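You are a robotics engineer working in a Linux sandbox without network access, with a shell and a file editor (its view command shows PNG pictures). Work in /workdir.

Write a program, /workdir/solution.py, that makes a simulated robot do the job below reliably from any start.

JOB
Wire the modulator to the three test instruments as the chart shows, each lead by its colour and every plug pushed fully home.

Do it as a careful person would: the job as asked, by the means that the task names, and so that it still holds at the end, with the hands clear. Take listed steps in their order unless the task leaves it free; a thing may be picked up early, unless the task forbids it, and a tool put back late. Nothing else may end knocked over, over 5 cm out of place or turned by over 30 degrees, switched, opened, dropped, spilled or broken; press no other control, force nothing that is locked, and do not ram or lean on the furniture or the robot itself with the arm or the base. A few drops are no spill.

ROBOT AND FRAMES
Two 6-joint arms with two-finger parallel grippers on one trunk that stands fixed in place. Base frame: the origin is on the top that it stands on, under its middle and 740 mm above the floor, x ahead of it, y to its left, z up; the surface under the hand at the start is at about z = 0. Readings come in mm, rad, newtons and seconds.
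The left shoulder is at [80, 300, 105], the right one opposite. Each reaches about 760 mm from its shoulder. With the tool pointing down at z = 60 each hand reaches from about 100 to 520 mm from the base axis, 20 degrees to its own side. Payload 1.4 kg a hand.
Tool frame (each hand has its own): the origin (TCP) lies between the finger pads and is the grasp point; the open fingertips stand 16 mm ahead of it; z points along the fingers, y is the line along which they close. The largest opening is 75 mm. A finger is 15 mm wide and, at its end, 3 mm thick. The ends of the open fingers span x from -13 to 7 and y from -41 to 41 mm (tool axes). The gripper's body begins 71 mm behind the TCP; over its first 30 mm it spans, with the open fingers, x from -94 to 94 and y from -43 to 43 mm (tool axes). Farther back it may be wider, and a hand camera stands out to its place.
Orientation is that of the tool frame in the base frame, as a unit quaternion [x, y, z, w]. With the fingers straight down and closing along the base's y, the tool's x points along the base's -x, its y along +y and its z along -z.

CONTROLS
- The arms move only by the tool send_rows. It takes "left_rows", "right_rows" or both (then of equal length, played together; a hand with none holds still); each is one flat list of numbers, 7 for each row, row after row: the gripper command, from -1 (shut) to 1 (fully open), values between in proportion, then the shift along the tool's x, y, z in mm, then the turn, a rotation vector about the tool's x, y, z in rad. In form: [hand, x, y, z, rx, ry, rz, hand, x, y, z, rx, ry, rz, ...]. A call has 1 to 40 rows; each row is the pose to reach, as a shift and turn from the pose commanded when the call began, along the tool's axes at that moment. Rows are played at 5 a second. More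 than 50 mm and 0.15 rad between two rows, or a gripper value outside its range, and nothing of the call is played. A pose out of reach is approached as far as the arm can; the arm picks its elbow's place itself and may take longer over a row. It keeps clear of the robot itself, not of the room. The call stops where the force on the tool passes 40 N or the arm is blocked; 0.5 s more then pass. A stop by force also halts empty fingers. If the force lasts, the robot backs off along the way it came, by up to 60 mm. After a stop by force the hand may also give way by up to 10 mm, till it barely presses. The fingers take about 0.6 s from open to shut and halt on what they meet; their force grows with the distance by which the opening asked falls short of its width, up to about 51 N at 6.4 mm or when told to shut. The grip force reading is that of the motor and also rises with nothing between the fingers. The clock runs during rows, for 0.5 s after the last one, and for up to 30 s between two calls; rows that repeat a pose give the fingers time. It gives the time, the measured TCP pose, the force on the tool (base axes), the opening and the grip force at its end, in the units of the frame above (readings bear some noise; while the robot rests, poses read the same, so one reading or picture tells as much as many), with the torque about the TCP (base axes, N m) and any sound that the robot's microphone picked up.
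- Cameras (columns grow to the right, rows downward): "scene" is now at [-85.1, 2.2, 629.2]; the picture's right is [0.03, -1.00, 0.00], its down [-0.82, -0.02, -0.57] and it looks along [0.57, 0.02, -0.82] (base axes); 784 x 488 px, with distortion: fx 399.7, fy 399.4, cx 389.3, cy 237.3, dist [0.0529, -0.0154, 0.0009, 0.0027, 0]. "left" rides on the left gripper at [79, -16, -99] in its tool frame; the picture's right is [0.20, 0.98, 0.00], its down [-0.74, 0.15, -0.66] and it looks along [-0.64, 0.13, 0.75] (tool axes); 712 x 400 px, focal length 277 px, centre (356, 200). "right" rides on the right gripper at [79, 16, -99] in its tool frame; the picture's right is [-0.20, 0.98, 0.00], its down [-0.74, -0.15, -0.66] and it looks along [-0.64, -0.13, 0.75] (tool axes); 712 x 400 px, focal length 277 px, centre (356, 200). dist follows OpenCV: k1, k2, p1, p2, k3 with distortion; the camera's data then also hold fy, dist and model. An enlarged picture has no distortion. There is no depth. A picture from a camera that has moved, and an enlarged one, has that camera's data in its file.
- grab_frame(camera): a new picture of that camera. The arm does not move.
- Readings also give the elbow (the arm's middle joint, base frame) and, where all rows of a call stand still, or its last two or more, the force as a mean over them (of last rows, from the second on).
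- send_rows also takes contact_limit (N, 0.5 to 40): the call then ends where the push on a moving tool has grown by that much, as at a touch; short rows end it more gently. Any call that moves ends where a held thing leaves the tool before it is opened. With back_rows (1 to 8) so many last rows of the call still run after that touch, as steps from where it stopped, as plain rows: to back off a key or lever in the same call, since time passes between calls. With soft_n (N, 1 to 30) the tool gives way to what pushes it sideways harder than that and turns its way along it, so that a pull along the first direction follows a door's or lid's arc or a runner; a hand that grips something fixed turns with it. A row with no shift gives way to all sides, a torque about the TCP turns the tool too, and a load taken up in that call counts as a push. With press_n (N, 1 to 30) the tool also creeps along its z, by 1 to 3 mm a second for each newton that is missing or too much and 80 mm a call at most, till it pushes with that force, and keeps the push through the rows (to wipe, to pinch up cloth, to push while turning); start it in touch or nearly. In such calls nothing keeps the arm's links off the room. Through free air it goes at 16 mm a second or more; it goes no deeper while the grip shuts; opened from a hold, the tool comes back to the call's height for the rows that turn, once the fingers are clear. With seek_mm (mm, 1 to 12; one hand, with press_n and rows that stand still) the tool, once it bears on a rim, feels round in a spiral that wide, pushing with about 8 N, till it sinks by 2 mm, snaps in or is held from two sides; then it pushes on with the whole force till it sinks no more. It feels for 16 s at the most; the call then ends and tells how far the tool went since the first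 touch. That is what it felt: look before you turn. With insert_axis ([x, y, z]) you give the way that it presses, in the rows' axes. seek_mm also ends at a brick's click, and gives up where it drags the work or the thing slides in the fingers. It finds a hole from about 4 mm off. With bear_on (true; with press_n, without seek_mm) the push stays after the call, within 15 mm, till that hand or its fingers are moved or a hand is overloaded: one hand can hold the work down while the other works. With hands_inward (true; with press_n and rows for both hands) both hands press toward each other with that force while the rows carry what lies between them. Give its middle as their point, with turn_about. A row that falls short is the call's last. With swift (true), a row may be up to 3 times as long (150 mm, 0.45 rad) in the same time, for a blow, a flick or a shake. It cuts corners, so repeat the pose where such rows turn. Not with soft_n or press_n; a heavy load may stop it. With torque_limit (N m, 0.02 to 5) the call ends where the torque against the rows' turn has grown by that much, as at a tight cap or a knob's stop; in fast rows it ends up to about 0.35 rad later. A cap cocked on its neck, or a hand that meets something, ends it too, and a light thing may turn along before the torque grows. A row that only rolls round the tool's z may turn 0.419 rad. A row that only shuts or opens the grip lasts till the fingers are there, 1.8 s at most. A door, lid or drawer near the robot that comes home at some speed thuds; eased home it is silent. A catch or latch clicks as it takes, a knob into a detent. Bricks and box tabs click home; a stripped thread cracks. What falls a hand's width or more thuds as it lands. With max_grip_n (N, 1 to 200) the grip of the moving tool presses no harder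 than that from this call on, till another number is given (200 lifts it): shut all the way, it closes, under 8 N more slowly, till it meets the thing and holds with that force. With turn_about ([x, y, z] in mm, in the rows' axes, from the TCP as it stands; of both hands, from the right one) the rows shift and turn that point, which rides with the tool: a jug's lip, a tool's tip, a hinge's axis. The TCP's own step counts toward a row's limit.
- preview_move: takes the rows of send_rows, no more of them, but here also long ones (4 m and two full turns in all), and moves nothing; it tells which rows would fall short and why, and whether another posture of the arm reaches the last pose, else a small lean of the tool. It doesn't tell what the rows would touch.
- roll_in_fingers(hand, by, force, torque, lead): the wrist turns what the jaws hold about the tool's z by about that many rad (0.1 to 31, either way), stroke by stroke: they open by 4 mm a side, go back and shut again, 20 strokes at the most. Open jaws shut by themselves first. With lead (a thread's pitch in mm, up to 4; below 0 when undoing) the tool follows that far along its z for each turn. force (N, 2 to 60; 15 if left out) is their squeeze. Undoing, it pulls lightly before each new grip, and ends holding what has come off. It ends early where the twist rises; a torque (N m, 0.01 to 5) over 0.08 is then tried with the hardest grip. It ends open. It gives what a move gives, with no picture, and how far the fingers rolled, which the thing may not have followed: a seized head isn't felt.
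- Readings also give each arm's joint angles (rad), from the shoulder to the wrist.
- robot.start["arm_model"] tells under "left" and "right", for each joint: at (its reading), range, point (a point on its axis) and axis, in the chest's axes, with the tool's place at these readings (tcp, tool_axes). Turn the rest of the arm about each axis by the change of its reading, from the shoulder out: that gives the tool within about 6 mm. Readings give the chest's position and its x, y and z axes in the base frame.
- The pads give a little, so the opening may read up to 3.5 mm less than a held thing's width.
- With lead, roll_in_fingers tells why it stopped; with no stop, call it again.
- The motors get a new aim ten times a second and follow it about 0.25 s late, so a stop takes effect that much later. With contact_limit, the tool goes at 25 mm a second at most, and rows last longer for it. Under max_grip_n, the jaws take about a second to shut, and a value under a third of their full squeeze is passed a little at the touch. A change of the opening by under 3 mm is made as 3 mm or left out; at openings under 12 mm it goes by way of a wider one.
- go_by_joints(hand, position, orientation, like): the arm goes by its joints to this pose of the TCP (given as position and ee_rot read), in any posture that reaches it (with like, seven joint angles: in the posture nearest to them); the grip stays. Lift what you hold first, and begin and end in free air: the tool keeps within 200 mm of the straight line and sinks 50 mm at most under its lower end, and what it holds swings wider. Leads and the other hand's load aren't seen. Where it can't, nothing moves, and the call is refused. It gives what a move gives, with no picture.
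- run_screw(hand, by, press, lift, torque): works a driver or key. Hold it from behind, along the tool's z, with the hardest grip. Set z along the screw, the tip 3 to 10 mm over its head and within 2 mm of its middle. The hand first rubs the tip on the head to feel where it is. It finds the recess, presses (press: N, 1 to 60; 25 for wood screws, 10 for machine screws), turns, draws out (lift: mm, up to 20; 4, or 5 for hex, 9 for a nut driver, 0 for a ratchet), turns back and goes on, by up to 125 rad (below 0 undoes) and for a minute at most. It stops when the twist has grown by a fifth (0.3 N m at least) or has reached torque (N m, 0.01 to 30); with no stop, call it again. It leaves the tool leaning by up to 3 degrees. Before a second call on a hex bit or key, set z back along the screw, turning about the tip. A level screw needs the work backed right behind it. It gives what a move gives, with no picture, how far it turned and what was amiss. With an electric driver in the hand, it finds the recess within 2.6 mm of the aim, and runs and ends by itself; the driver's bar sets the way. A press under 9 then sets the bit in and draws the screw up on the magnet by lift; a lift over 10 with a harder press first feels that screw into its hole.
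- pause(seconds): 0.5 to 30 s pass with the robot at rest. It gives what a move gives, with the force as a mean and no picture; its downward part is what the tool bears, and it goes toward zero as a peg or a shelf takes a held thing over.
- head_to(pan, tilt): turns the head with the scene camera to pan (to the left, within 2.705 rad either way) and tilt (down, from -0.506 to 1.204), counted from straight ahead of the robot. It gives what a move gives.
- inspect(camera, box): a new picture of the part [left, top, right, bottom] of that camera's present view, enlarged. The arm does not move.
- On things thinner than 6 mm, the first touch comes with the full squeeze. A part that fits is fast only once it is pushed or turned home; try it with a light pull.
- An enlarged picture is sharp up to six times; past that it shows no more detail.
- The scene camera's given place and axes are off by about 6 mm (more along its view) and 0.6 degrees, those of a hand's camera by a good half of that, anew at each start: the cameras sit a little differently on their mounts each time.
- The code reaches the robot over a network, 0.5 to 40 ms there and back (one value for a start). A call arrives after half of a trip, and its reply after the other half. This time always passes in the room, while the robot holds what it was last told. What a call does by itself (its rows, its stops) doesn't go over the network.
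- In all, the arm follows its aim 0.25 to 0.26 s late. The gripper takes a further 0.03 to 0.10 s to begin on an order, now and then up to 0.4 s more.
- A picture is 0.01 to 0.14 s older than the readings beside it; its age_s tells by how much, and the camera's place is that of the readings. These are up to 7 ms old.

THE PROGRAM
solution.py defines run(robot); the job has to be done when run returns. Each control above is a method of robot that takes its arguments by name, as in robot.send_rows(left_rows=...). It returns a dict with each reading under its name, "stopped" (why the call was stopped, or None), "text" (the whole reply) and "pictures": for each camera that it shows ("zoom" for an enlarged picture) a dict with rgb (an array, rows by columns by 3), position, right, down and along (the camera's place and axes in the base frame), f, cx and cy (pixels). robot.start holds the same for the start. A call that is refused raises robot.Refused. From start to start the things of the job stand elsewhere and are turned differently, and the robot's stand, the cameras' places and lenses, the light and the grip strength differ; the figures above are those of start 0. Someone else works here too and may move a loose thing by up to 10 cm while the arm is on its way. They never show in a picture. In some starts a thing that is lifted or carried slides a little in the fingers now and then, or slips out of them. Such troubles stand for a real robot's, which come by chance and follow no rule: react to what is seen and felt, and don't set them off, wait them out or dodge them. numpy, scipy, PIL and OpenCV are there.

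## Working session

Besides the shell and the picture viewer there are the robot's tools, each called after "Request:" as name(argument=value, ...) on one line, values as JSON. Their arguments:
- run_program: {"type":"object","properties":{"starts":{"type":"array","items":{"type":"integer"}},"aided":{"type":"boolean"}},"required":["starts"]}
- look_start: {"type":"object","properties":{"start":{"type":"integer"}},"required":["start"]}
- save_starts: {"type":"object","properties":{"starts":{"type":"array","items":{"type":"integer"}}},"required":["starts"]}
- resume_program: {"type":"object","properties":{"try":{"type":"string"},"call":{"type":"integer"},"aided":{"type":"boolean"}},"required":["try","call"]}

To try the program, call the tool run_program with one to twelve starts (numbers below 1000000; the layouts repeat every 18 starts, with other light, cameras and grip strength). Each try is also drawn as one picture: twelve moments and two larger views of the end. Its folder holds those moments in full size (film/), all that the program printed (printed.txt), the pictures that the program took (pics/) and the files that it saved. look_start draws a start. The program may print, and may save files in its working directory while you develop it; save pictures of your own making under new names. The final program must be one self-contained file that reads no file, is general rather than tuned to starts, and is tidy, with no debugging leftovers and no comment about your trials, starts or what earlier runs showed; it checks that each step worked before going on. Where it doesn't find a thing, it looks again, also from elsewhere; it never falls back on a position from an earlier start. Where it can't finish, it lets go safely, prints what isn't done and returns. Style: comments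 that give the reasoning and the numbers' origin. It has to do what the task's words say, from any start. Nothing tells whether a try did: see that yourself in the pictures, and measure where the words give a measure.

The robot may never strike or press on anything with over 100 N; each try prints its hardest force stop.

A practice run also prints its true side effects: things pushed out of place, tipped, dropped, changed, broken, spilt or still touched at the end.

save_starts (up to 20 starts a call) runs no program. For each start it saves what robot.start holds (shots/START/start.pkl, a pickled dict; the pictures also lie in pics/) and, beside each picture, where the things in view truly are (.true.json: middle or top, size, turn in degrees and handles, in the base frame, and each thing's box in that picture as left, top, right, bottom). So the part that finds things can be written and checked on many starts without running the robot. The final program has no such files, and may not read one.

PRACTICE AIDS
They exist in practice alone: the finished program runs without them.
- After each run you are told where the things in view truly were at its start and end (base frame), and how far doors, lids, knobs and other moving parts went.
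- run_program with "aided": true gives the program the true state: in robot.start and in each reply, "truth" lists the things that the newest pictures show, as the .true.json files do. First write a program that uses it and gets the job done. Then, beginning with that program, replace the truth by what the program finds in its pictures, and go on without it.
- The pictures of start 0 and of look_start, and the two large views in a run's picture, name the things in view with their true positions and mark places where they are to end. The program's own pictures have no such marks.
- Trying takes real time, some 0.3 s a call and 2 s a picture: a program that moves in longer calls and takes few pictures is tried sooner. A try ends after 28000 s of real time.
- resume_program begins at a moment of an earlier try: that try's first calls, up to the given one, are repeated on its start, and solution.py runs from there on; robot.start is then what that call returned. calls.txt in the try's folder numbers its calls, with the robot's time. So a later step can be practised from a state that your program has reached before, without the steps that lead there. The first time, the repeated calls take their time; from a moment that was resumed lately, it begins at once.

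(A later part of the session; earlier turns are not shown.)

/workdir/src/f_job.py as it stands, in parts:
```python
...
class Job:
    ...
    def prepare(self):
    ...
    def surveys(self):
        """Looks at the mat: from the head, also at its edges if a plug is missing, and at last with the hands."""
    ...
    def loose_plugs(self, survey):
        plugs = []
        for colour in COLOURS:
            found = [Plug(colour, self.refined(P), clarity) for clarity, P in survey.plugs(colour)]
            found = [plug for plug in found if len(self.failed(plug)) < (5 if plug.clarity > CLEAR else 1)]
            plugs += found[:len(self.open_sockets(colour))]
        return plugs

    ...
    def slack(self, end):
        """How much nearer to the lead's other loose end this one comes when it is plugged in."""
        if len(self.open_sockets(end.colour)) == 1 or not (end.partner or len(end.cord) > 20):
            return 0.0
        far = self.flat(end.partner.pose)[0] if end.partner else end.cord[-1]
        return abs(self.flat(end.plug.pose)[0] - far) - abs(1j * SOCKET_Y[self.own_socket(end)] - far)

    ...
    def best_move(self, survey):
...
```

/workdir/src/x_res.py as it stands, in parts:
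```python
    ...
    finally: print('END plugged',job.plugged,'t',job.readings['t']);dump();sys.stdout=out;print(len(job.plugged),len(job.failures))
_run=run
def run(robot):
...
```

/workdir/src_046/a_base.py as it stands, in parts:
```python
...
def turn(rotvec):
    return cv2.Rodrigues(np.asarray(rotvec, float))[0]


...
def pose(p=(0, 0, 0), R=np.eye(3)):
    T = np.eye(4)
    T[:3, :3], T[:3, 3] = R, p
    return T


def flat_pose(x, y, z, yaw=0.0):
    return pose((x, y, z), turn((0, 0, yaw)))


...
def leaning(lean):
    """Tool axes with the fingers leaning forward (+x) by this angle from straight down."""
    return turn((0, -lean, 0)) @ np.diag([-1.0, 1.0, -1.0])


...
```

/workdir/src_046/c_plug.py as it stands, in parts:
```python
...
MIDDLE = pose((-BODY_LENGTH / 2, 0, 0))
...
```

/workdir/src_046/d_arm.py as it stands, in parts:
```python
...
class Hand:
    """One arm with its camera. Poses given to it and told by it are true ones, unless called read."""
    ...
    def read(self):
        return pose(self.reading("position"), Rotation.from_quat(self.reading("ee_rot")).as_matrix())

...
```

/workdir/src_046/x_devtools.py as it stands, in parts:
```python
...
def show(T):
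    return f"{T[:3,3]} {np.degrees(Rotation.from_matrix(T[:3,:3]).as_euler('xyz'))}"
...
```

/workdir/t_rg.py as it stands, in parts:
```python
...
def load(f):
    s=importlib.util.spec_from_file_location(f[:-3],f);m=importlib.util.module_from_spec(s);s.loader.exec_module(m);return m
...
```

```bash
cd /workdir && sed -n 1,370p src/f_job.py
```

```text
# ---------------------------------------------------------------- the job

def grasp_pose(lean, flip, x, z):
    """The tool in a plug's frame, with the fingertips' middle at x and their lowest corner at z."""
    return flat_pose(x, 0, z + FINGER_REAR * np.sin(lean), flip) @ pose(R=leaning(lean)) @ pose((0, 0, -FINGER_END))


def plug_box(k):
    """What a plug in socket k takes up, with its stiff sleeve: near, far, right, left, height."""
    return -45, 0, SOCKET_Y[k] - 8, SOCKET_Y[k] + 8, SOCKET_Z + 8


# For plugging in. The fingers are broad plates: upright they would meet the cases' top edges before
# the plug is home, and leaning much more the hand's camera would meet the mat.
GRASP = grasp_pose(np.radians(40), 0, -19.7, -6.6)
# For laying a plug elsewhere. The tips stay 3 to 5 mm up, above most of a cord that lies beside it.
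SHIFTING_GRASPS = [grasp_pose(lean, flip, x, z) for x, z in ((-14, -4), (-9, -2), (-19, -2))
                   for lean in (0.25, 0, 0.6) for flip in (0, np.pi)]
# For pulling a plug out by its cord, which is then treated like a plug's body lying at the same place.
CORD_GRASPS = [grasp_pose(lean, flip, -BODY_LENGTH / 2, -BODY_HALF) for lean in (0.15, 0.5) for flip in (0, np.pi)]
HOVER = 55.0            # the highest place from which the hand's camera still sees the plug
# The held plug is measured here (socket frame): nose down, so that bare mat lies behind its outline.
CHECKPOINT = pose((-70, 0, -8), turn((0, 0.55, 0)))
# From there it rises and comes to the socket from above, so as to pass over a neighbour's cord and not push it ahead.
APPROACH = [shifted(CHECKPOINT, (4, 0, 20)), pose((-40, 0, 10), turn((0, 0.1, 0))), pose((-34, 0, 0))]
RELEASE_OPENING = 26.0  # lets go of the 14 mm body and stays clear of the next plug, 42 mm away
MIN_SLACK = 0.1         # rad: covers the joints' zero errors and sag
MIN_CLEARANCE = 4.0     # what the head's pictures may be off by, against the instruments
FRICTION = 18           # N: more than the joints' friction shows in the force reading
CLEAR = 0.45            # open plugs score over 0.6 in a survey, other things under 0.4
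HOME = 0.8              # by how much a plug that is fully home may seem to stand out
CAUGHT = 2.0            # a plug has about 1.5 mm of play behind its catch; off it, it stands out by 2.6 or more
MAX_MOVES = 40

Plug = namedtuple("Plug", "colour pose clarity")
# To a socket or to a spot; the thing taken may be a piece of cord, and the aim may be to draw another plug along.
Move = namedtuple("Move", "plug hand grasp socket spot by_cord draws", defaults=(None, None, False, False))
# A loose plug and its lead's other loose one (each None if not seen), its traced cord, and the length missing between them.
End = namedtuple("End", "colour plug partner cord unseen")
# Without a move to a socket, the end is to be laid elsewhere, or drawn out, or lifted off another lead.
Option = namedtuple("Option", "end move draws lifts", defaults=(None, False, False))


class Job:
    def __init__(self, robot):
        self.robot, self.readings = robot, dict(robot.start)
        self.hands = left, right = [Hand(robot, name, self.readings) for name in ("left", "right")]
        left.other, right.other = right, left
        self.scene = None       # the scene camera's whole picture
        self.row = None
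        self.wiring = None      # colour: its two sockets
        self.serves = {}        # socket: the hands that can push a plug into it
        self.plugged = {}       # socket: colour
        self.proud = {}         # socket: by how much its plug stands out
        self.made = []          # all moves so far
        self.failures = []      # the moves that came to nothing
        self.seen_close = []    # the plugs' poses as the hands' cameras found them
        self.stuck = 0          # how often no move was left; each time, other leads are given a narrower berth

    # ------------------------------------------------------------ getting one's bearings

    def socket(self, k):
        return self.row @ pose((0, SOCKET_Y[k], SOCKET_Z))

    def park(self, hand):
        """High and drawn back, where the arm hides least of the mat."""
        T = flat_pose(290, hand.side * 360, 370, hand.side * 0.28) @ pose(R=leaning(1.1))
        try:
            hand.travel(T, step=45)
        except Setback as setback:
            print(f"Parking the {hand.name} hand: {setback}")
            hand.swing_to(T)

    def turn_head(self, pan, tilt):
        self.readings.update(self.robot.head_to(pan=pan, tilt=tilt))
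        self.scene = View(self.robot.grab_frame(camera="scene")["pictures"]["scene"])

    def enlarge(self, points):
        """A scene picture of these points of the row frame."""
        box = self.scene.box_round(self.scene.project(apply(self.row, points)))
        return View(self.robot.inspect(camera="scene", box=box)["pictures"]["zoom"])

    def sight(self, hand):
        """Find the tool's true pose from the instruments' fronts in its camera."""
        view = hand.look()
        found = track_row(view, inv(view.T) @ self.row, apply(inv(self.row), hand.tool()[:3, 3]))
        if found is not None:
            hand.sighted(self.row @ inv(found) @ inv(hand.mount))
        return found is not None

    def calibrate(self, hand):
        """The camera's place from the fingertips against the mat, then the joints' errors from the row."""
        for y in (190, 130, 70):
            attempt(hand.travel, flat_pose(min(self.row[0, 3] - 125, 300), hand.side * y, 130, -hand.side * 0.3) @ pose(R=leaning(0.1)))
            mount, share = fit_mount(hand.look(apply(hand.tool(), (5, 0, 8)), 32), hand.mount, FULL_OPENING)
            if share > 0.45:
                hand.mount = mount
                break
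        for y, yaw in ((170, 0), (60, -0.3), (-40, 0.4), (120, 0.2), (0, 0)):
            T = self.row @ flat_pose(-100, hand.side * y, 80, hand.side * yaw) @ pose(R=leaning(0.6))
            if len(hand.sightings) < 3 and hand.slack(T) > MIN_SLACK and hand.reaches(T):
                attempt(hand.go, T)
                self.sight(hand)
        if not hand.sightings:
            raise Setback(f"the {hand.name} camera does not find the instruments")

    def prepare(self):
        for hand in self.hands:
            self.park(hand)
        for pan, tilt in ((0, 0.95), (0.2, 0.85), (-0.2, 0.85), (0, 0.75)):
            self.turn_head(pan, tilt)
            self.row = locate_row(self.scene)
            if self.row is not None:
                self.wiring = read_chart(self.enlarge(chart_plane(*grid((-260, 260), (80, 240)).T)), self.row)
            if self.wiring:
                break
        else:
            raise Setback("the instruments and their chart are not to be seen")
        for hand in self.hands:
            self.calibrate(hand)
            self.park(hand)
        for k in sum(self.wiring.values(), ()):
            self.serves[k] = [hand for hand in self.hands if self.can_serve(hand, k)]

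    def surveys(self):
        """Looks at the mat: from the head, also at its edges if a plug is missing, and at last with the hands."""
        def survey(views, looking=None):
            return Survey(self.row, views, sum((hand.spheres(hand is not looking) for hand in self.hands), [(np.zeros(3), 65)]))

        (near, right), (far, left) = AREA
        views = [self.enlarge(grid((90 - self.row[0, 3], far), sides, (0,))) for sides in ((-470, -30), (-50, 390))]
        seen = survey(views)
        if any(sum(clarity > CLEAR for clarity, _ in seen.plugs(colour)) < len(self.open_sockets(colour)) for colour in COLOURS):
            self.turn_head(0, 1.15)
            seen = survey([self.enlarge(grid((near, far), (y - 240, y + 240), (0,))) for y in (right + 240, left - 240)] + views)
            self.turn_head(0, 0.95)
        yield seen
        for hand in self.hands:
            # From over the middle, towards the foot of the other arm.
            T = flat_pose(240, hand.side * 30, 170, -hand.side * 1.9) @ pose(R=leaning(0))
            if hand.reaches(T):
                attempt(hand.travel, T)
                seen = survey([hand.look()], hand)
                self.park(hand)
                yield seen

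    def check_seats(self):
        """A cord that was tugged may have drawn its plug out again, wholly or in part."""
        out = {k: standing_out(self.enlarge([(-10, SOCKET_Y[k], SOCKET_Z)]), self.row, k) for k in self.plugged}
        self.plugged = {k: colour for k, colour in self.plugged.items() if out[k] is not None}
        self.proud = {k: out[k] for k in self.plugged if out[k] > HOME}

    # ------------------------------------------------------------ planning

    def clearance(self, T, opening=30.0, load=np.zeros((0, 3)), boxes=None):
        """How far the hand at T, and these points that it carries, keep off what stands on the bench."""
        if boxes is None:
            boxes = [(0, CASE_DEPTH, right, left, top) for left, right, top in CASES] + BESIDE + [plug_box(k) for k in self.plugged]
        x0, x1, y0, y1, top = np.array(boxes).T
        x, y, z = apply(inv(self.row) @ T, np.r_[hand_points(opening), load]).T[..., None]
        return np.max([x0 - x, x - x1, y0 - y, y - y1, z - top], 0).min()

    def ease(self, hand, G):
        """How well a hand can come down to a grasp G: the joints' slack, or -1."""
        return hand.slack(G, shifted(G, (0, 0, HOVER))) if self.clearance(G) > MIN_CLEARANCE else -1.0

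    def comes_down(self, hand, *grasps):
        """Whether the way there is free, and the robot's own body leaves room for grasps that may turn out 8 mm off."""
        above, shifts = shifted(grasps[0], (0, 0, HOVER)), grid((-8, 8), (-8, 8), (0,))
        return (min(map(self.clearance, hand.route(hand.tool(), above)[:-1])) > 2 * MIN_CLEARANCE
                and hand.reaches(above, *(shifted(G, d) for G in grasps for d in shifts)))

    def can_serve(self, hand, k):
        S, chain = self.socket(k), hand.chain
        poses = [S @ P @ GRASP for P in (CHECKPOINT, *APPROACH, pose((-45, 0, 0)), np.eye(4))]
        postures = [chain.solve(T) for T in poses]
        if postures[-1] is not None:
            postures.append(chain.wound_up(postures[-1], MAX_PUSH * S[:3, 0], S[:3, 3]))
        return min(map(chain.slack, postures)) > MIN_SLACK and hand.reaches(*poses)

    def open_sockets(self, colour):
        return [k for k in self.wiring[colour] if k not in self.plugged]

    def failed(self, plug, by_cord=False):
        """The moves that came to nothing with this plug where it lies now."""
        return [move for move in self.failures
                if move.plug.colour == plug.colour and move.by_cord == by_cord and gap(move.plug.pose @ MIDDLE, plug.pose @ MIDDLE)[0] < 25]

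    def draws_made(self, colour):
        return sum(move.draws and move.plug.colour == colour for move in self.made)

    def idle_moves(self, colour):
        """How often this lead has been shifted since one of its plugs was last taken to a socket."""
        moves = [move for move in self.made[::-1] if move.plug.colour == colour]
        return next((count for count, move in enumerate(moves) if move.socket is not None), len(moves))

    def refined(self, P):
        """A plug that has been seen from close by, and still lies there, is known better from that."""
        return next((Q for Q in self.seen_close[::-1] if gap(P @ MIDDLE, Q @ MIDDLE)[0] < 10 and gap(P, Q)[1] < 0.15), P)

    def loose_plugs(self, survey):
        plugs = []
        for colour in COLOURS:
            found = [Plug(colour, self.refined(P), clarity) for clarity, P in survey.plugs(colour)]
            found = [plug for plug in found if len(self.failed(plug)) < (5 if plug.clarity > CLEAR else 1)]
            plugs += found[:len(self.open_sockets(colour))]
        return plugs

    def loose_end(self, survey, colour, plug, partner):
        """The cord may run out of sight, so it is traced from both ends."""
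        other, _ = self.other_end(colour, partner)
        forth, back = (np.zeros(0) if P is None else survey.trace(colour, P) for P in (plug and plug.pose, other))
        cord, unseen = (forth, 0) if len(forth) >= len(back) else (back[::-1], CORD_LENGTH - STEP * len(back))
        return End(colour, plug, partner, cord, unseen)

    def own_socket(self, end):
        """The ends keep their sides, so that the lead is not twisted."""
        P, partner = end.plug.pose, end.partner
        lies_left = P[1, 3] > partner.pose[1, 3] if partner else np.sin(heading(P)) > 0
        return self.open_sockets(end.colour)[0 if lies_left else -1]

    def slack(self, end):
        """How much nearer to the lead's other loose end this one comes when it is plugged in."""
        if len(self.open_sockets(end.colour)) == 1 or not (end.partner or len(end.cord) > 20):
            return 0.0
        far = self.flat(end.partner.pose)[0] if end.partner else end.cord[-1]
        return abs(self.flat(end.plug.pose)[0] - far) - abs(1j * SOCKET_Y[self.own_socket(end)] - far)

    def direct_moves(self, end):
        """The ways to take a plug from where it lies to a socket, each with its merit."""
        plug, failed = end.plug, self.failed(end.plug)
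        if sum(move.socket is not None for move in failed) >= 2:
            return
        for hand in self.hands:
            ease = self.ease(hand, plug.pose @ GRASP)
            reach = np.linalg.norm(plug.pose[:2, 3] - hand.chain.points[0, :2])     # the nearer hand is the more exact
            for k in self.open_sockets(end.colour):
                if ease > MIN_SLACK and hand in self.serves[k]:
                    merit = min(ease, 0.4) - reach / 1500 - 0.5 * sum(move.hand is hand for move in failed)
                    yield merit - 0.9 * (k != self.own_socket(end)), Move(plug, hand, GRASP, socket=k)

    def flat(self, T):
        """Place and heading in the row frame, each as x + iy."""
        T = inv(self.row) @ T
        return complex(*T[:2, 3]), np.exp(1j * heading(T))

    def lying(self, place, way):
        return self.row @ flat_pose(place.real, place.imag, BODY_HALF, np.angle(way)) @ inv(MIDDLE)

    def other_end(self, colour, partner):
        """The pose of a lead's other plug, or None, and whether it is plugged in."""
        fixed = [self.socket(k) for k in self.wiring[colour] if k in self.plugged]
        return fixed[0] if fixed else partner and partner.pose, bool(fixed)

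    def spots(self, survey, end):
        """Bare places from which the plug could go straight to a socket, those that ask least of the cord first."""
        plug, sockets = end.plug, self.open_sockets(end.colour)
        x, y, yaw = grid(range(-290, -60, 20), range(-275, 276, 25), np.radians(range(-162, 163, 18))).T
        places, ways, (place, way) = x + 1j * y, np.exp(1j * yaw), self.flat(plug.pose @ MIDDLE)
        # The cord is springy: a plug best stays where it is laid if it is swung round the lead's other end.
        other, fixed = self.other_end(end.colour, end.partner)
        anchor = place - CORD_LENGTH * way if other is None else self.flat(other @ pose((-45, 0, 0)))[0]
        chords, chord = places - anchor, place - anchor
        room = survey.at(survey.room, on_mat(places[:, None] + ways[:, None] * (-16, 0, 19), BODY_HALF)).min(1)
        costs = (np.abs(places - place) / 130 + 1.5 * np.abs(np.angle(ways * chord / (way * chords + 1e-9)))
                 + np.maximum(0, abs(chord) - np.abs(chords)) / 100 + np.maximum(0, 28 - room) / 5
                 + 2 * sum(survey.twists(plug.colour, end.cord, places).values()))
        allowed = (np.abs(places - place) > 35) & (x + self.row[0, 3] > 150)
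        if fixed:
            allowed &= np.abs(chords) < max(CORD_LENGTH - 50, abs(chord))
        # The cord may still turn the plug when it is let go; where it has done so before, more is allowed for.
        used = np.array([self.flat(move.spot @ MIDDLE)[0] for move in self.made
                         if move.spot is not None and move.plug.colour == plug.colour])
        turns = np.array([0, -0.3, 0.3]) * (2 if any(np.abs(used - place) < 25) else 1)
        costs += 0.5 * (np.abs(places[:, None] - used) < 30).sum(1)
        for i in np.flatnonzero(allowed)[np.argsort(costs[allowed])][:1500]:
            spot = self.lying(places[i], ways[i])
            grasps = [about_middle(spot, angles=(0, 0, turned)) @ GRASP for turned in turns]
            if any(all(self.ease(hand, G) > 2 * MIN_SLACK for G in grasps) and self.comes_down(hand, *grasps)
                   for hand in self.hands if any(hand in self.serves[k] for k in sockets)):
                yield spot

    def holds(self, survey, plug, by_cord=False):
        """The hands and grasps that could take a plug or a piece of cord just to move it, the best first."""
        sure, doubtful = [], []
        for grasp, hand in product(CORD_GRASPS if by_cord else SHIFTING_GRASPS, self.hands):
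            G = plug.pose @ grasp
            ease = self.ease(hand, G)
            if ease > MIN_SLACK / 2 and self.comes_down(hand, G):
                again = sum(move.hand is hand and gap(move.grasp, grasp)[1] < 0.1 for move in self.failed(plug, by_cord))
                crowding = survey.crowding(plug.colour, plug.pose, apply(grasp, (0, 0, FINGER_END))[0])
                merit = min(ease, 0.3) + min(self.clearance(G), 12) / 40 - 0.2 * again - crowding
                (doubtful if again or ease < MIN_SLACK else sure).append((round(merit, 1), hand, grasp))
        return [hold[1:] for hold in sorted(sure or doubtful, key=lambda hold: -hold[0])]

    def transfer(self, survey, plug, spots, by_cord=False):
        """The move to the first of these spots that one of the holds allows, or None."""
        holds = self.holds(survey, plug, by_cord)
        for spot in islice(spots, 25 if holds else 0):
            for hand, grasp in holds:
                if self.ease(hand, spot @ grasp) > MIN_SLACK:
                    # The wrist must not take the long way round, which would wind the cord on the fingers.
                    route = hand.route(plug.pose @ grasp, spot @ grasp, 0)
                    swing = np.ptp(np.unwrap([heading(T @ inv(grasp)) for T in route]))
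                    if swing < 3.3 and self.comes_down(hand, spot @ grasp):
                        return Move(plug, hand, grasp, spot=spot, by_cord=by_cord)
        return None

    def precedes(self, colour, other):
        """Whether a lead is still to be plugged in, and wholly to the left of the other."""
        return bool(self.open_sockets(colour)) and max(self.wiring[colour]) < min(self.wiring[other])

    def border(self, colour):
        """The row's y beyond which the loops of the leads that precede this one will lie."""
        left = [max(self.wiring[other]) for other in COLOURS if self.precedes(other, colour)]
        return SOCKET_Y[max(left)] - 60 if left else np.inf

    def remoteness(self, colour, places):
        """How far these places lie outside the part of the mat from which a plug is easily taken to its socket."""
        trunk, *arms = (self.flat(pose(p))[0] for p in [np.zeros(3)] + [hand.chain.points[0] for hand in self.hands])
        right = np.clip(SOCKET_Y[max(self.wiring[colour])] - 310, -430, -230)
        beyond = [places.real + 90, places.imag - 230, right - places.imag, 0.3 * (trunk.real + 210 - places.real)]
        return np.maximum(0, beyond + [160 - np.abs(places - trunk)] + [210 - np.abs(places - arm) for arm in arms]).sum(0)

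    def pinned(self, survey, end):
        """How much of this cord has to come out from under other leads before its plug is carried off, or 0."""
        colour, _, _, cord, unseen = end
        goal, length = complex(-110, SOCKET_Y[self.open_sockets(colour)].mean()), 0
        for other, along in survey.lying_over(colour, cord).items():
            # Carried back over that lead, the plug hooks it. That may pull it out, unless there is cord to spare.
            hooks = survey.at(survey.shares[other], on_mat(np.linspace(cord[0], goal, 300), BODY_HALF)).max() > 0.5
            place, fixed = cord[max(0, int(along[0] / STEP))], -45 + 1j * SOCKET_Y[[k for k in self.wiring[other] if k in self.plugged]]
            # A lead with a loose end would only be dragged along; it matters just where it lies on the plug itself.
            on_plug = unseen + along[0] < (20 if len(fixed) == 2 else -10)
            if on_plug or hooks and any(np.abs(goal - fixed) > np.abs(place - fixed) + unseen + along[0] - 40):
                length = max(length, along[-1], STEP)
        return 0 if self.stuck else length

    def handles(self, survey, end, pinned):
        """Where a lead can be taken to draw its plug out: index along the cord, the piece, and whether that is cord."""
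        colour, _, partner, cord, unseen = end
        if partner:
            yield len(cord) + 5, partner, False
        # From a socket the cord hangs in the air for some 130 mm.
        last = (CORD_LENGTH - unseen - 130) / STEP if len(self.open_sockets(colour)) == 1 else np.inf
        for i in range(int(pinned / STEP) + (7 if pinned else 2), int(min(len(cord) - 2, last)), 3):
            piece = Plug(colour, self.lying(cord[i], cord[i - 2] - cord[i + 2]), 1.0)
            # Another cord that runs right through the fingers' place takes up 0.15 of it.
            if survey.crowding(colour, piece.pose, -BODY_LENGTH / 2) < 0.03 + 0.05 * self.stuck:
                yield i, piece, True

    def landing(self, survey, colour, laid):
        """On how many of the leads that precede it a cord would come to lie, for each way in which it may be laid."""
        return sum((survey.at(survey.near[other], on_mat(laid, BODY_HALF)).max(0) for other in COLOURS if self.precedes(other, colour)),
                   np.zeros(laid.shape[1]))

    def pull(self, survey, end):
        """A move that draws a plug into the open, by its cord or by the lead's other plug; or None."""
        colour, _, partner, cord, unseen = end
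        if len(cord) < 5 or self.draws_made(colour) >= 10:
            return None
        pinned, (other, fixed) = self.pinned(survey, end), self.other_end(colour, partner)
        start = cord[0] + (cord[0] - cord[2]) / (2 * STEP) * (unseen + 26)      # the plug's middle
        goals = grid(range(-290, -40, 20), range(-460, 361, 20)) @ (1, 1j)
        before_fronts = (goals.real > -60) & (goals.imag > CASES[-1][1] - 40)
        goals = goals[(goals.real + self.row[0, 3] > 180) & ~before_fronts & (survey.at(survey.open, on_mat(goals, BODY_HALF)) > 25)]
        # Other leads' plugs stand out in this, and their cords count half.
        clutter, choices = blur(survey.others(colour), 7), []
```

```bash
cd /workdir && sed -n 370,744p src/f_job.py
```

```text
        clutter, choices = blur(survey.others(colour), 7), []
        for i, piece, by_cord in self.handles(survey, end, pinned):
            place, way = self.flat(piece.pose @ MIDDLE)
            # Links of 50 mm stand for the cord's stiffness.
            chains = towed(np.r_[place, cord[:max(0, i - 5):10][::-1], start], goals)
            ends, links, travel = chains[:, -1], np.exp(1j * np.angle(chains[:, 1] - goals)), np.abs(goals - place)
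            ways = links if by_cord else 0.3 - links      # a plug is turned a little towards the fronts
            shape = np.r_[np.linspace(place, cord[:i][-1], 5), cord[:i][::-1], np.linspace(cord[0], start, 5)]
            laid = relaid(shape, goals, ends)
            # Some 300 mm of cord is lifted and laid down again. What is behind the fingers is pushed ahead or folded up.
            behind = by_cord * (CORD_LENGTH - unseen - STEP * i + 26)
            lifted = np.r_[np.linspace(goals - links * min(behind, 100), goals, 20), laid[:60]]
            costs = (self.remoteness(colour, ends) + 1.5 * np.maximum(0, ends.imag - self.border(colour))
                     + np.maximum(0, (pinned + 70 if pinned else 30) - np.abs(ends - start))
                     + 60 * survey.at(clutter, on_mat(ends, BODY_HALF)) + 80 * survey.at(clutter, on_mat(lifted, BODY_HALF)).max(0)
                     + 3 * np.maximum(0, 30 - survey.at(survey.open, on_mat(lifted[0], BODY_HALF)))
                     + 0.15 * travel + 15 * np.abs(np.angle(ways / way)) + 0.3 * np.minimum(travel, behind)
                     + 20 * by_cord + 40 * len(self.failed(piece, by_cord)))
            # Within 60 mm of the fronts a plug is hard to take, so a second draw should not leave it there.
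            costs += 1.2 * np.maximum(0, goals.real + 70) + 60 * (ends.real > -60) * (self.draws_made(colour) > 0)
            if fixed:
                costs[np.abs(goals - self.flat(other @ pose((-45, 0, 0)))[0]) > CORD_LENGTH - unseen - STEP * i - 20] = np.inf
            twists = survey.twists(colour, shape, goals)
            harm = 70 * self.landing(survey, colour, laid) + 140 * sum(twists.values())
            order = [k for k in np.argsort(costs + harm)[:25] if costs[k] < np.inf and abs(ends[k] - start) > 25]
            if order:
                # A loose lead that would be twisted with this one is waited for, as it is taken up first anyway.
                waits = any(twist[order[0]] > 0.5 and self.precedes(other, colour) and len(self.open_sockets(other)) == 2
                            for other, twist in twists.items())
                choices.append((costs[order].min(), waits, piece, [self.lying(goals[k], ways[k]) for k in order], by_cord))
        for _, waits, *choice in sorted(choices, key=lambda choice: choice[0]):
            move = self.transfer(survey, *choice)
            if move:
                return None if waits else move._replace(draws=True)
        return None

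    def hooked(self, survey, end, ends):
        """The ends of later leads that this lead's last plug would hook on its way back, and how far each is from the crossing."""
        for other, along in survey.lying_over(end.colour, end.cord).items():
            if len(self.open_sockets(end.colour)) == 1 and self.precedes(end.colour, other) and self.idle_moves(other) < 3:
                crossing = end.cord[max(0, int(along[0] / STEP))]
                # A shadow can pass for black cord, so that lead has to be traced to there. One that is twisted in can't be lifted.
                yield from ((above, abs(above.cord[0] - crossing)) for above in ends if above.colour == other
                            and any(np.abs(above.cord - crossing) < 45) and end.colour not in survey.lying_over(other, above.cord))

    def lift_off(self, survey, end):
        """A move that swings a loose lead by this plug, round its other one, off the leads that precede it; or None."""
        colour, plug, partner, cord, _ = end
        if not (plug and partner and len(cord) > 50):
            return None
        (place, way), pivot = self.flat(plug.pose @ MIDDLE), self.flat(partner.pose @ MIDDLE)[0]
        swings = np.exp(1j * np.radians(np.r_[-30:-3, 4:31]))
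        goals = pivot + (place - pivot) * swings
        shape = np.r_[np.linspace(place, cord[0], 5), cord, np.linspace(cord[-1], pivot, 5)]
        harm = self.landing(survey, colour, relaid(shape, goals, pivot)) + 2 * sum(survey.twists(colour, shape, goals).values())
        body = on_mat(goals[:, None] + way * swings[:, None] * (-30, -15, 0, 19), BODY_HALF)
        crowding = survey.at(blur(survey.others(colour), 9), body).max(1)
        costs = 0.3 * np.abs(goals - place) + self.remoteness(colour, goals) + 200 * harm + 150 * crowding
        free = (harm < 0.3) & (goals.real < -45) & (goals.real + self.row[0, 3] > 160) & (survey.at(survey.open, body).min(1) > 20)
        return self.transfer(survey, plug, (self.lying(goals[k], way * swings[k]) for k in np.argsort(costs) if free[k]))

    def ranked_ends(self, survey):
        """The loose ends, each with how soon it is due.

        The leads lie side by side across the mat, and a finished one hangs over them in a loop that reaches 215 mm
        from the fronts. So those for the right are first towed out of the way, and the sockets are then filled from
        left to right: no plug has to be fetched from under a loop, or carried back over one.
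        """
        plugs, ends, ranks = self.loose_plugs(survey), [], []
        for colour in COLOURS:
            sockets = self.open_sockets(colour)
            pair = ([plug for plug in plugs if plug.colour == colour] + [None, None])[:2]
            for plug, partner in (pair, pair[::-1])[:len(sockets)]:
                ends.append(self.loose_end(survey, colour, plug, partner))
                ranks.append(-6.0 * (self.border(colour) < np.inf) - 3.0 * (len(sockets) == 1) + SOCKET_Y[sockets[0]] / 300)
                if plug and len(sockets) == 2:
                    # Plugs near the fronts go first, before a cord from a socket comes to lie on them,
                    # and so does the end that leaves less slack, which would bulge out over other leads.
                    ranks[-1] += self.flat(plug.pose)[0].real / 200 - max(0, self.slack(ends[-1])) / 150
        for i, (end, rank) in enumerate(zip(ends, list(ranks))):
            for other, along in survey.lying_over(end.colour, end.cord).items():
                if self.precedes(end.colour, other):
                    continue        # hooked while it is still loose, a later lead can be drawn out again
                # A loose lead on this one would be hooked, so it goes first; close to the plug, it takes this one's turn.
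                upper = [(abs(self.flat(above.plug.pose)[0] - end.cord[0]), k) for k, above in enumerate(ends)
                         if above.colour == other and above.plug and any(np.abs(above.cord - end.cord[0]) < 60)]
                close = bool(upper) and len(self.open_sockets(other)) == 2 and end.unseen + along[0] < 50
                ranks[i] -= 0.8 * bool(self.open_sockets(other)) + close
                if close:
                    ranks[min(upper)[1]] = max(ranks[min(upper)[1]], rank)
        return list(zip(ranks, ends))

    def options(self, survey):
        """Each thing that could be done next, with its merit."""
        ranked = self.ranked_ends(survey)
        # The loose plugs to which a plug in each open socket would bar the way.
        bars = {k: [end for _, end in ranked if end.plug and self.clearance(end.plug.pose @ GRASP, boxes=[plug_box(k)]) < 10]
                for k in self.serves if k not in self.plugged}
        for merit, end in ranked:
            colour, plug, _, cord, _ = end
            idle = 0.4 * self.idle_moves(colour)
            if len(cord) > 4:
                in_the_way = cord[0].imag > cord[-1].imag and any((cord.imag > self.border(colour) + 15) & (cord.real > -235))
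                if in_the_way and self.draws_made(colour) < 2:
                    yield 12 + merit, Option(end, draws=True)
                elif self.pinned(survey, end):
                    yield merit - idle, Option(end, draws=True)
                    merit -= 1.0
            for above, distance in self.hooked(survey, end, [other for _, other in ranked]):
                yield 4 - distance / 1000, Option(above, lifts=True)
            if plug is None:
                yield merit - 1.5 - idle, Option(end, draws=True)
                continue
            merit -= 3 * max(0, 0.7 - plug.clarity) + 0.7 * len(self.failed(plug))
            crowded = 10 * max(0, survey.crowding(colour, plug.pose, apply(GRASP, (0, 0, FINGER_END))[0]) - 0.06)
            early = [k for k, barred in bars.items() if any(other is not end for other in barred)]
            direct = list(self.direct_moves(end))
            for more, move in direct:
                yield merit + more - crowded - 2.0 * (move.socket in early) - 2.0 * (self.own_socket(end) in early), Option(end, move)
            # A plug whose socket has to wait is shifted only if it is about to be barred itself.
            endangered = any(other is end for barred in bars.values() for other in barred)
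            waits = any(move.socket in early for _, move in direct) and not endangered
            yield merit - 1.4 - idle - 4.0 * waits, Option(end)

    def best_move(self, survey):
        for _, (end, move, draws, lifts) in sorted(self.options(survey), key=lambda option: -option[0]):
            if lifts:
                move = self.lift_off(survey, end)
            elif move is None:
                move = not draws and self.transfer(survey, end.plug, self.spots(survey, end)) or self.pull(survey, end)
            elif not self.comes_down(move.hand, end.plug.pose @ GRASP):
                continue
            elif self.slack(end) > 0 and not (end.partner and self.holds(survey, end.partner)):
                # The other end would stay out of reach, and is more easily drawn out while this one is still loose.
                move = self.pull(survey, self.loose_end(survey, end.colour, end.partner, end.plug)) or move
            if move:
                return move
        return None

    # ------------------------------------------------------------ picking up and putting down

    def find_plug(self, hand, colour, P, near):
        """The plug's pose from the hand's camera, looked for round P, and more widely if it is not there."""
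        # Each search: the picture's radius (mm), the shifts (px) and turns (rad) tried, and the share of the outline needed.
        searches = ((22, 70, 0.05, 0.55), (30, 90, 0.3, 0.38)) if near else ((34, 80, 0.3, 0.5), (55, 140, 0.7, 0.45))
        for radius, reach, span, enough in searches:
            view = hand.look((P @ MIDDLE)[:3, 3], radius)
            C = inv(view.T) @ P
            if span < 0.1:
                guesses = [about_middle(C, (x, 0, 0), (0, pitch, yaw)) for x, pitch, yaw in grid((-5, 0, 5), *[(-span, 0, span)] * 2)]
            else:
                # A twisted cord may keep the body rolled on one of its edges.
                C = inv(view.T) @ laid_flat(P)
                guesses = [about_middle(C, angles=(roll, pitch, yaw)) for yaw in np.linspace(-span, span, 9 if span < 0.5 else 15)
                           for roll, pitch in ((0, -0.15), (0, 0), (0, 0.15), (-0.4, 0), (0.4, 0), (np.pi / 4, 0))]
            fits = fit_plug(view, guesses, C, (0.3, 0.1, 0.3, 10, 10, 4), reach)
            if near:
                # A dark plug and its shadow can pass for one that lies deeper, but its height is known to about 2 mm by now.
                fits.sort(key=lambda fit: 0.02 * max(2, abs((view.T @ (fit[0] - C) @ MIDDLE)[2, 3])) - fit[1])
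            for found, share in fits:
                same = near and gap(found @ MIDDLE, C @ MIDDLE)[0] < 9
                if share > enough and abs((view.T @ found @ MIDDLE)[2, 3] - BODY_HALF) < 15 and (same or has_colour(view, found, colour)):
                    return view.T @ found
        raise Setback("the plug is not where it was seen")

    def is_held(self, move):
        """The pads give: the 14 mm body reads about 12.8, or 14.3 over its edges, and the 5 mm cord 1.5 to 3."""
        least, most = (0.8, 7) if move.by_cord else (11.5, 15.5)
        return not move.hand.opening and least < move.hand.reading("grip_width") < most

    def straddle_cord(self, move):
        hand, G = move.hand, move.plug.pose @ move.grasp
        hand.opening = 36.0     # for the errors of the head's picture and of the arm together
        hand.travel(shifted(G, (0, 0, 30)))
        hand.nudge(shifted(G, (0, 0, 8)))
        hand.touch_down(G)
        return move.plug.pose

    def straddle_plug(self, move):
        """Set the fingers round the plug; returns where it lies."""
        (colour, P, _), hand, grasp = move[:3]
        hand.opening = 30.0
        hand.travel(shifted(P @ grasp, (0, 0, HOVER)))
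        P = self.find_plug(hand, colour, P, near=False)
        if self.clearance(laid_flat(P) @ grasp, 23) < 1:
            self.seen_close.append(laid_flat(P))
            raise Setback("there is no room for the fingers")
        hand.nudge(shifted(laid_flat(P) @ grasp, (0, 0, 15)))
        P = laid_flat(self.find_plug(hand, colour, P, near=True))
        # A narrow opening, so that a cord beside the plug stays outside the fingers.
        hand.opening, force = 23.0, hand.reading("contact_force")[2]
        hand.nudge(shifted(P @ grasp, (0, 0, 5)))
        if hand.reading("contact_force")[2] - force > FRICTION:
            raise Setback("the fingers meet something on the way down")
        hand.nudge(P @ grasp)
        return P

    def pick(self, move):
        P = self.straddle_cord(move) if move.by_cord else self.straddle_plug(move)
        move.hand.grip(0.0)
        if not self.is_held(move):
            move.hand.grip(RELEASE_OPENING)
            raise Setback("the fingers did not close on it alone")
        return P

    def draw_back(self, move):
        """A cord across the plug's nose would be carried off on the pin; 35 mm back, pin and nose are out from under it."""
        hand, back = move.hand, move.plug.pose[:3, :3] @ (-35, 0, 10)
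        T = shifted(hand.tool(), back)
        if not move.by_cord and self.ease(hand, T) > MIN_SLACK and hand.reaches(T):
            hand.follow([shifted(hand.command, back)], step=15)

    def carry(self, move, goal):
        """As low as the way allows, so as not to strain the cord."""
        hand, load = move.hand, apply(inv(move.grasp), grid((-40, 0, PIN_LENGTH[move.plug.colour]), (0,), (-9, 7)))
        for height in (50 if move.by_cord else 70, 100, TRAVEL_HEIGHT + 10):
            if all(self.clearance(T, 14, load) > MIN_CLEARANCE for T in hand.route(hand.tool(), goal, height)):
                break
        # A plug that is drawn along may snag.
        hand.limits = {"contact_limit": FRICTION} if move.draws else {}
        try:
            hand.travel(goal, height, step=22)
        finally:
            hand.limits = {}
        if not self.is_held(move):
            raise Setback("it has slipped")

    def put_down(self, move, P):
        self.carry(move, shifted(P @ move.grasp, (0, 0, 12)))
        move.hand.nudge(shifted(P @ move.grasp, (0, 0, 4 if move.by_cord else 1)))
        move.hand.grip(RELEASE_OPENING)

    # ------------------------------------------------------------ plugging in

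    def measure_held(self, hand):
        """The plug's pose in the tool frame, or None. The fingers fix its y and its yaw."""
        view = hand.look((hand.tool() @ inv(GRASP) @ MIDDLE)[:3, 3], 18)
        C, image = inv(GRASP @ hand.mount), against_mat(view)
        guesses = [about_middle(C, (x, 0, z), (roll, pitch, 0))
                   for x, z, roll, pitch in grid(range(-8, 9, 4), (-4, 0, 4), (0, np.pi / 4), np.linspace(-0.45, 0.3, 11))]
        for found, share in fit_plug(view, guesses, C, (0.5, 0.1, 0.005, 3, 0.1, 3), 35, lambda C: held_outline(C, hand.mount)):
            # A crease of the body or the gap between the fingers can pass for the outline. Only the true top
            # edge has the mat's hue above it and another below; the cases mirror that hue, but are much darker.
            D, outline = inv(C) @ found, held_outline(found, hand.mount)
            _, y, z = (outline[0] @ D[:3, :3].T).T
            uv, inward = edge_frame(view, found, outline)
            pin = 120 * max(0, D[2, 0] - 0.1)       # px of it that show above that edge: some 20 with the nose 0.28 rad up
            above, below = (pixels_at(image, (uv + d * inward)[(z > 5) & (np.abs(y) < 5)]) for d in (-8 - pin, 12))
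            edge = (np.ptp(above, axis=1) < 0.06) & (above[:, 1] > -0.8) & (np.ptp(below, axis=1) > 0.09)
            if share > 0.35 and edge.sum() > len(edge) / 2:
                # The pin is round, so only where it points counts.
                return inv(GRASP) @ pose(D[:3, 3], turn((0, -np.arcsin(D[2, 0]), 0)))
        return None

    def plug_in(self, move):
        hand, S = move.hand, self.socket(move.socket)
        held = inv(GRASP)
        self.carry(move, S @ CHECKPOINT @ GRASP)
        # A second and a third try aim a little off, in case the pin is not quite where it is measured.
        for retry, aside in enumerate((0, 0.9, -0.9)):
            # A cord on the mat behind the plug spoils the picture; then it is taken from elsewhere.
            for step, (x, y) in enumerate(((0, 0), (-12, 12), (-12, -12))):
                if retry or step:
                    hand.go(S @ pose((x, y, 0)) @ CHECKPOINT @ GRASP, step=20)
                measured = self.measure_held(hand)
                if measured is not None:
                    held = measured
                    break
            if not self.is_held(move) or self.clearance(S @ inv(held), 14) < 1 or gap(GRASP @ held, np.eye(4))[1] > 0.33:
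                raise Setback("the plug sits badly in the fingers")
            insertion = Insertion(hand, S @ pose((0, 0, aside)), held, PIN_LENGTH[move.plug.colour], self.sight)
            hand.go(*(S @ P @ inv(held) for P in APPROACH), insertion.aim(-16), step=20)
            insertion.enter()
            if insertion.drive_home():
                return self.leave_plugged(move)
        raise Setback("the plug does not go in")

    def leave_plugged(self, move):
        self.plugged[move.socket] = move.plug.colour
        move.hand.grip(RELEASE_OPENING)
        move.hand.follow([move.hand.command @ pose((0, 0, -45))], step=15)

    def take_in_socket(self, move):
        hand, G = move.hand, move.plug.pose @ GRASP
        hand.opening = RELEASE_OPENING
        hand.travel(G @ pose((0, 0, -45)))
        for back in (45, 20, 6, 0):
            self.sight(hand)
            hand.nudge(G @ pose((0, 0, -back)))
        hand.grip(0.0)
        if not self.is_held(move):
            hand.grip(RELEASE_OPENING)
            raise Setback("the fingers did not close on it alone")

    def press_again(self, move):
        """Push home a plug that its cord has drawn a little way out."""
        self.take_in_socket(move)
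        hand = move.hand
        Insertion(hand, self.socket(move.socket), inv(hand.tool()) @ move.plug.pose, PIN_LENGTH[move.plug.colour], self.sight).seat()
        self.leave_plugged(move)

    # ------------------------------------------------------------ the whole

    def withdraw(self, move, lay):
        """After a setback: back away from the fronts, and lay a held plug down where it was taken."""
        hand = move.hand
        try:
            ahead = apply(inv(self.row), hand.tool()[:3, 3])[0] + 75
            if lay is not None and ahead > 0:
                hand.follow([shifted(hand.command, -ahead * self.row[:3, 0])], step=10)
            if lay is not None and self.is_held(move):
                self.put_down(move, lay)
        except Setback as setback:
            print(f"While withdrawing: {setback}")
        if not hand.opening:
            hand.grip(RELEASE_OPENING)

    def make(self, move):
        lay = None
        self.made.append(move)
        try:
            if move.socket in self.plugged:
                self.press_again(move)
            else:
                lay = self.pick(move)
                self.draw_back(move)
                if move.socket is None:
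                    self.put_down(move, move.spot)
                else:
                    self.plug_in(move)
        except Setback as setback:
            print(f"The {move.plug.colour} {'cord' if move.by_cord else 'plug'}: {setback}")
            self.failures.append(move)
            self.withdraw(move, lay)
        self.park(move.hand)

    def next_move(self):
        """The loose plugs come first, since their cords may still tug at those that are in."""
        self.check_seats()
        if len(self.plugged) < len(self.serves):
            for move in filter(None, map(self.best_move, self.surveys())):
                return move
            if self.failures or self.stuck < 3:
                # Nothing else is left, and what has failed before may work now.
                self.stuck += not self.failures
                self.failures.clear()
                return self.next_move()
        for k, out in self.proud.items():
            plug = Plug(self.plugged[k], self.socket(k) @ pose((-out, 0, 0)), 1.0)
            if sum(gap(move.plug.pose, plug.pose)[0] < 10 for move in self.made) < (3 if out > CAUGHT else 1):
                return Move(plug, max(self.serves[k], key=lambda hand: hand.side * plug.pose[1, 3]), GRASP, socket=k)
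        return None

    def work(self):
        self.prepare()
        for move in islice(iter(self.next_move, None), MAX_MOVES):
            self.make(move)

    def let_go(self):
        """Open both hands and take them out of the way, as far as that can be done."""
        for hand in self.hands:
            try:
                hand.grip(max(hand.opening, RELEASE_OPENING))
                self.park(hand)
            except Setback as setback:
                print(f"The {hand.name} hand stays where it is: {setback}")

    def report(self):
        if not self.wiring:
            print("Not done: no lead is plugged in.")
        for colour in self.wiring or ():
            missing = [k + 1 for k in self.open_sockets(colour)]
            print(f"Not done: no {colour} plug in socket {missing}, counted from the left." if missing else f"The {colour} lead is in.")
        for k, out in self.proud.items():
            print(f"{'Not done' if out > CAUGHT else 'In doubt'}: the plug in socket {k + 1} seems to stand out by {out:.1f} mm.")
```

```bash
cd /workdir && cat t_lib.py | head -40; ls shots | head -30; cat > t_lk.py <<'E'
import pickle,glob,numpy as np
exec(''.join(open(f).read() for f in sorted(glob.glob('src/[a-g]_*.py'))))
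np.set_printoptions(suppress=True,precision=2,linewidth=200)
st=pickle.load(open(sorted(glob.glob('shots/*/start.pkl'))[0],'rb'))
class R: start=st
for name in('left','right'):
    h=Hand(R,name,dict(st))
    for x in (220,240,270):
      for z in (130,150,170):
        print(name,x,z,[round(h.slack(pose((x,h.side*30,z),turn((0,-t,0))@turn((0,0,-h.side*1.9))@leaning(0))),2) for t in (0,.2,.3,.4,.5)],
          [round(h.slack(flat_pose(x,h.side*30,z,-h.side*1.9)@pose(R=leaning(t))),2) for t in (.1,.2,.3,.4,.5)])
E
python3 t_lk.py
```

```text
exec(''.join(open(f).read() for f in sorted(__import__('glob').glob('src/[a-g]_*.py')))+open('src/x_devtools.py').read())
from mont import mont
def V(l):
    rgb=cv2.imdecode(l['png'],1) if 'png' in l else l['rgb']
    return View(dict(rgb=rgb,f=l['f'][0],fy=l['f'][1],cx=l['centre'][0],cy=l['centre'][1],position=l['T'][:3,3],right=l['T'][:3,0],down=l['T'][:3,1],along=l['T'][:3,2],dist=l['dist']))
def log(run): return pickle.load(open(f'runs/{run}/log.pkl','rb'))
def draw(v,C,outline=None,gamma=.75):
    im=(255*(v.rgb/255)**gamma).astype(np.uint8);P=(outline or plug_outline(C))[0]
    for u in v.pixels(apply(C,P))-.5: cv2.circle(im,tuple((u.clip(-999,2000)*16).astype(int)),12,(0,255,255),-1,cv2.LINE_AA,4)
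    return im
def pic(l):
    v=V(l)
    if l['tag']=='find': return draw(v,l['C'])[::-1,::-1]
    if l['tag']=='held': return draw(v,l['C'],held_outline(l['C'],l['mount']))[::-1,::-1]
    return v.rgb.astype(np.uint8)
0
1
10
100
101
102
103
104
105
106
107
108
109
11
110
111
112
113
114
115
116
117
118
119
12
120
121
122
123
124
left 220 130 [np.float64(0.16), np.float64(0.27), np.float64(0.32), np.float64(0.37), np.float64(0.41)] [np.float64(0.23), np.float64(0.3), np.float64(0.37), np.float64(0.44), np.float64(0.51)]
left 220 150 [np.float64(0.08), np.float64(0.19), np.float64(0.24), np.float64(0.29), np.float64(0.33)] [np.float64(0.15), np.float64(0.22), np.float64(0.29), np.float64(0.36), np.float64(0.43)]
left 220 170 [-1.0, np.float64(0.11), np.float64(0.16), np.float64(0.21), np.float64(0.26)] [np.float64(0.07), np.float64(0.14), np.float64(0.21), np.float64(0.28), np.float64(0.35)]
left 240 130 [np.float64(0.15), np.float64(0.28), np.float64(0.34), np.float64(0.39), np.float64(0.45)] [np.float64(0.22), np.float64(0.29), np.float64(0.36), np.float64(0.42), np.float64(0.48)]
left 240 150 [np.float64(0.07), np.float64(0.2), np.float64(0.26), np.float64(0.31), np.float64(0.37)] [np.float64(0.14), np.float64(0.21), np.float64(0.27), np.float64(0.34), np.float64(0.4)]
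left 240 170 [-1.0, np.float64(0.11), np.float64(0.17), np.float64(0.23), np.float64(0.29)] [np.float64(0.05), np.float64(0.12), np.float64(0.19), np.float64(0.26), np.float64(0.32)]
left 270 130 [np.float64(0.13), np.float64(0.28), np.float64(0.35), np.float64(0.42), np.float64(0.49)] [np.float64(0.2), np.float64(0.26), np.float64(0.32), np.float64(0.38), np.float64(0.44)]
left 270 150 [np.float64(0.04), np.float64(0.2), np.float64(0.27), np.float64(0.34), np.float64(0.41)] [np.float64(0.11), np.float64(0.18), np.float64(0.24), np.float64(0.3), np.float64(0.36)]
left 270 170 [-1.0, np.float64(0.11), np.float64(0.19), np.float64(0.26), np.float64(0.33)] [np.float64(0.03), np.float64(0.09), np.float64(0.16), np.float64(0.22), np.float64(0.28)]
right 220 130 [np.float64(0.16), np.float64(0.27), np.float64(0.32), np.float64(0.37), np.float64(0.41)] [np.float64(0.23), np.float64(0.3), np.float64(0.37), np.float64(0.44), np.float64(0.51)]
right 220 150 [np.float64(0.08), np.float64(0.19), np.float64(0.24), np.float64(0.29), np.float64(0.33)] [np.float64(0.15), np.float64(0.22), np.float64(0.29), np.float64(0.36), np.float64(0.43)]
right 220 170 [-1.0, np.float64(0.11), np.float64(0.16), np.float64(0.21), np.float64(0.26)] [np.float64(0.07), np.float64(0.14), np.float64(0.21), np.float64(0.28), np.float64(0.35)]
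right 240 130 [np.float64(0.15), np.float64(0.28), np.float64(0.34), np.float64(0.39), np.float64(0.45)] [np.float64(0.22), np.float64(0.29), np.float64(0.36), np.float64(0.42), np.float64(0.48)]
right 240 150 [np.float64(0.07), np.float64(0.2), np.float64(0.26), np.float64(0.31), np.float64(0.37)] [np.float64(0.14), np.float64(0.21), np.float64(0.28), np.float64(0.34), np.float64(0.4)]
right 240 170 [-1.0, np.float64(0.11), np.float64(0.17), np.float64(0.23), np.float64(0.29)] [np.float64(0.05), np.float64(0.12), np.float64(0.19), np.float64(0.26), np.float64(0.32)]
right 270 130 [np.float64(0.13), np.float64(0.28), np.float64(0.35), np.float64(0.42), np.float64(0.49)] [np.float64(0.2), np.float64(0.26), np.float64(0.32), np.float64(0.38), np.float64(0.44)]
right 270 150 [np.float64(0.04), np.float64(0.2), np.float64(0.27), np.float64(0.34), np.float64(0.41)] [np.float64(0.11), np.float64(0.18), np.float64(0.24), np.float64(0.3), np.float64(0.36)]
right 270 170 [-1.0, np.float64(0.11), np.float64(0.19), np.float64(0.26), np.float64(0.33)] [np.float64(0.03), np.float64(0.09), np.float64(0.16), np.float64(0.22), np.float64(0.28)]
```

```bash
cd /workdir && cat ed.py; cat t_pair.py; cat src/x_dev2.py | tail -15; python3 - <<'E'
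s=open('src/f_job.py').read()
a='''            T = flat_pose(240, hand.side * 30, 170, -hand.side * 1.9) @ pose(R=leaning(0))
'''
b='''            T = flat_pose(240, hand.side * 30, 140, -hand.side * 1.9) @ pose(R=leaning(0.15))
'''
assert a in s
s=s.replace(a,b).replace("# From over the middle, towards the foot of the other arm.","# From over the middle, towards the foot of the other arm; any higher, the wrist would be at its stop.")
open('src/f_job.py','w').write(s)
r=open('src/x_res.py').read()
r=r[:r.index('_run=run')]
r+='''
def _work(s):
    s.prepare()
    for sv in s.surveys():
        s.loose_plugs(sv)
        m=s.best_move(sv)
        print('move',m and (m.plug.colour,m.hand.name,m.socket,m.by_cord,m.draws,show(m.plug.pose@MIDDLE)))
Job.work=_work
'''
open('src/x_look.py','w').write(r)
E
./build.sh x_look
```

```text
def sub(f,a,b):
    s=open(f).read(); assert s.count(a)==1,(f,a,s.count(a)); open(f,'w').write(s.replace(a,b))
def cut(f,a,b,new):
    s=open(f).read(); assert s.count(a)==1,(f,a,s.count(a)); i=s.index(a); j=s.index(b,i+1); open(f,'w').write(s[:i]+new+s[j:])
J='src/f_job.py'
# both survey tiles of a final-build run, as one top-down colour picture each: run n n n
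import sys
exec(open('t_re.py').read())
from mont import mont
run=sys.argv[1];fs=sorted(glob.glob(f'runs/{run}/pics/*.png'),key=lambda f:int(f.split('/')[-1].split('_')[0]))
row=locate_row(PV([f for f in fs if 'scene' in f][1]));ims=[]
x,y=np.meshgrid(np.arange(50,-300,-1.),np.arange(330,-440,-1.),indexing='ij');P=apply(row,np.stack([x,y,x*0+5],-1))
for n in map(int,sys.argv[2:]):
    im=0
    for k in (n-1,n):
        v=PV(f'runs/{run}/pics/{k:03d}_zoom.png');s=v.sample(v.rgb,P);im=np.where((v.inside(v.project(P),2)&((k<n)|(y>-40)))[...,None],s,im)
    im=np.ascontiguousarray(im.astype(np.uint8));cv2.putText(im,str(n),(5,340),0,1,(0,255,255),2);ims.append(im)
mont('pics/m.png',ims,3,.66)
wrap(Job,'loose_plugs',lambda r,s,sv:print('loose',*[f"{p.colour[0]}{(p.pose@MIDDLE)[:2,3].round()}/{np.degrees(heading(p.pose)):.0f}/{p.clarity:.2f}" for p in r],'#',D['robot'].n))
wrap(Job,'best_move',lambda r,s,sv:print('  cpu',round(time.process_time()-D['t0'],1),'#',D['robot'].n),lambda s,sv:D.update(t0=time.process_time()))
def run(robot):
    import sys;out=sys.stdout;sys.stdout=open('out.txt','w',1)
    robot=D['robot']=Proxy(robot);job=D['job']=Job(robot);D['cap']=5
    try:
        try: job.work()
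        except (Setback,robot.Refused) as e: print('Stopping',e);job.let_go()
        job.report()
    except Exception:
        import traceback;open('crash.txt','w').write(traceback.format_exc());print('CRASH')
    finally: print('END plugged',job.plugged,'t',job.readings['t']);dump();sys.stdout=out;print(len(job.plugged),len(job.failures))
def a_prep(r,s):
    h=s.hands[0];h.grip(0.0);print('EMPTY',h.reading('grip_width'));h.grip(30.0)
wrap(Job,'prepare',a_prep)
```

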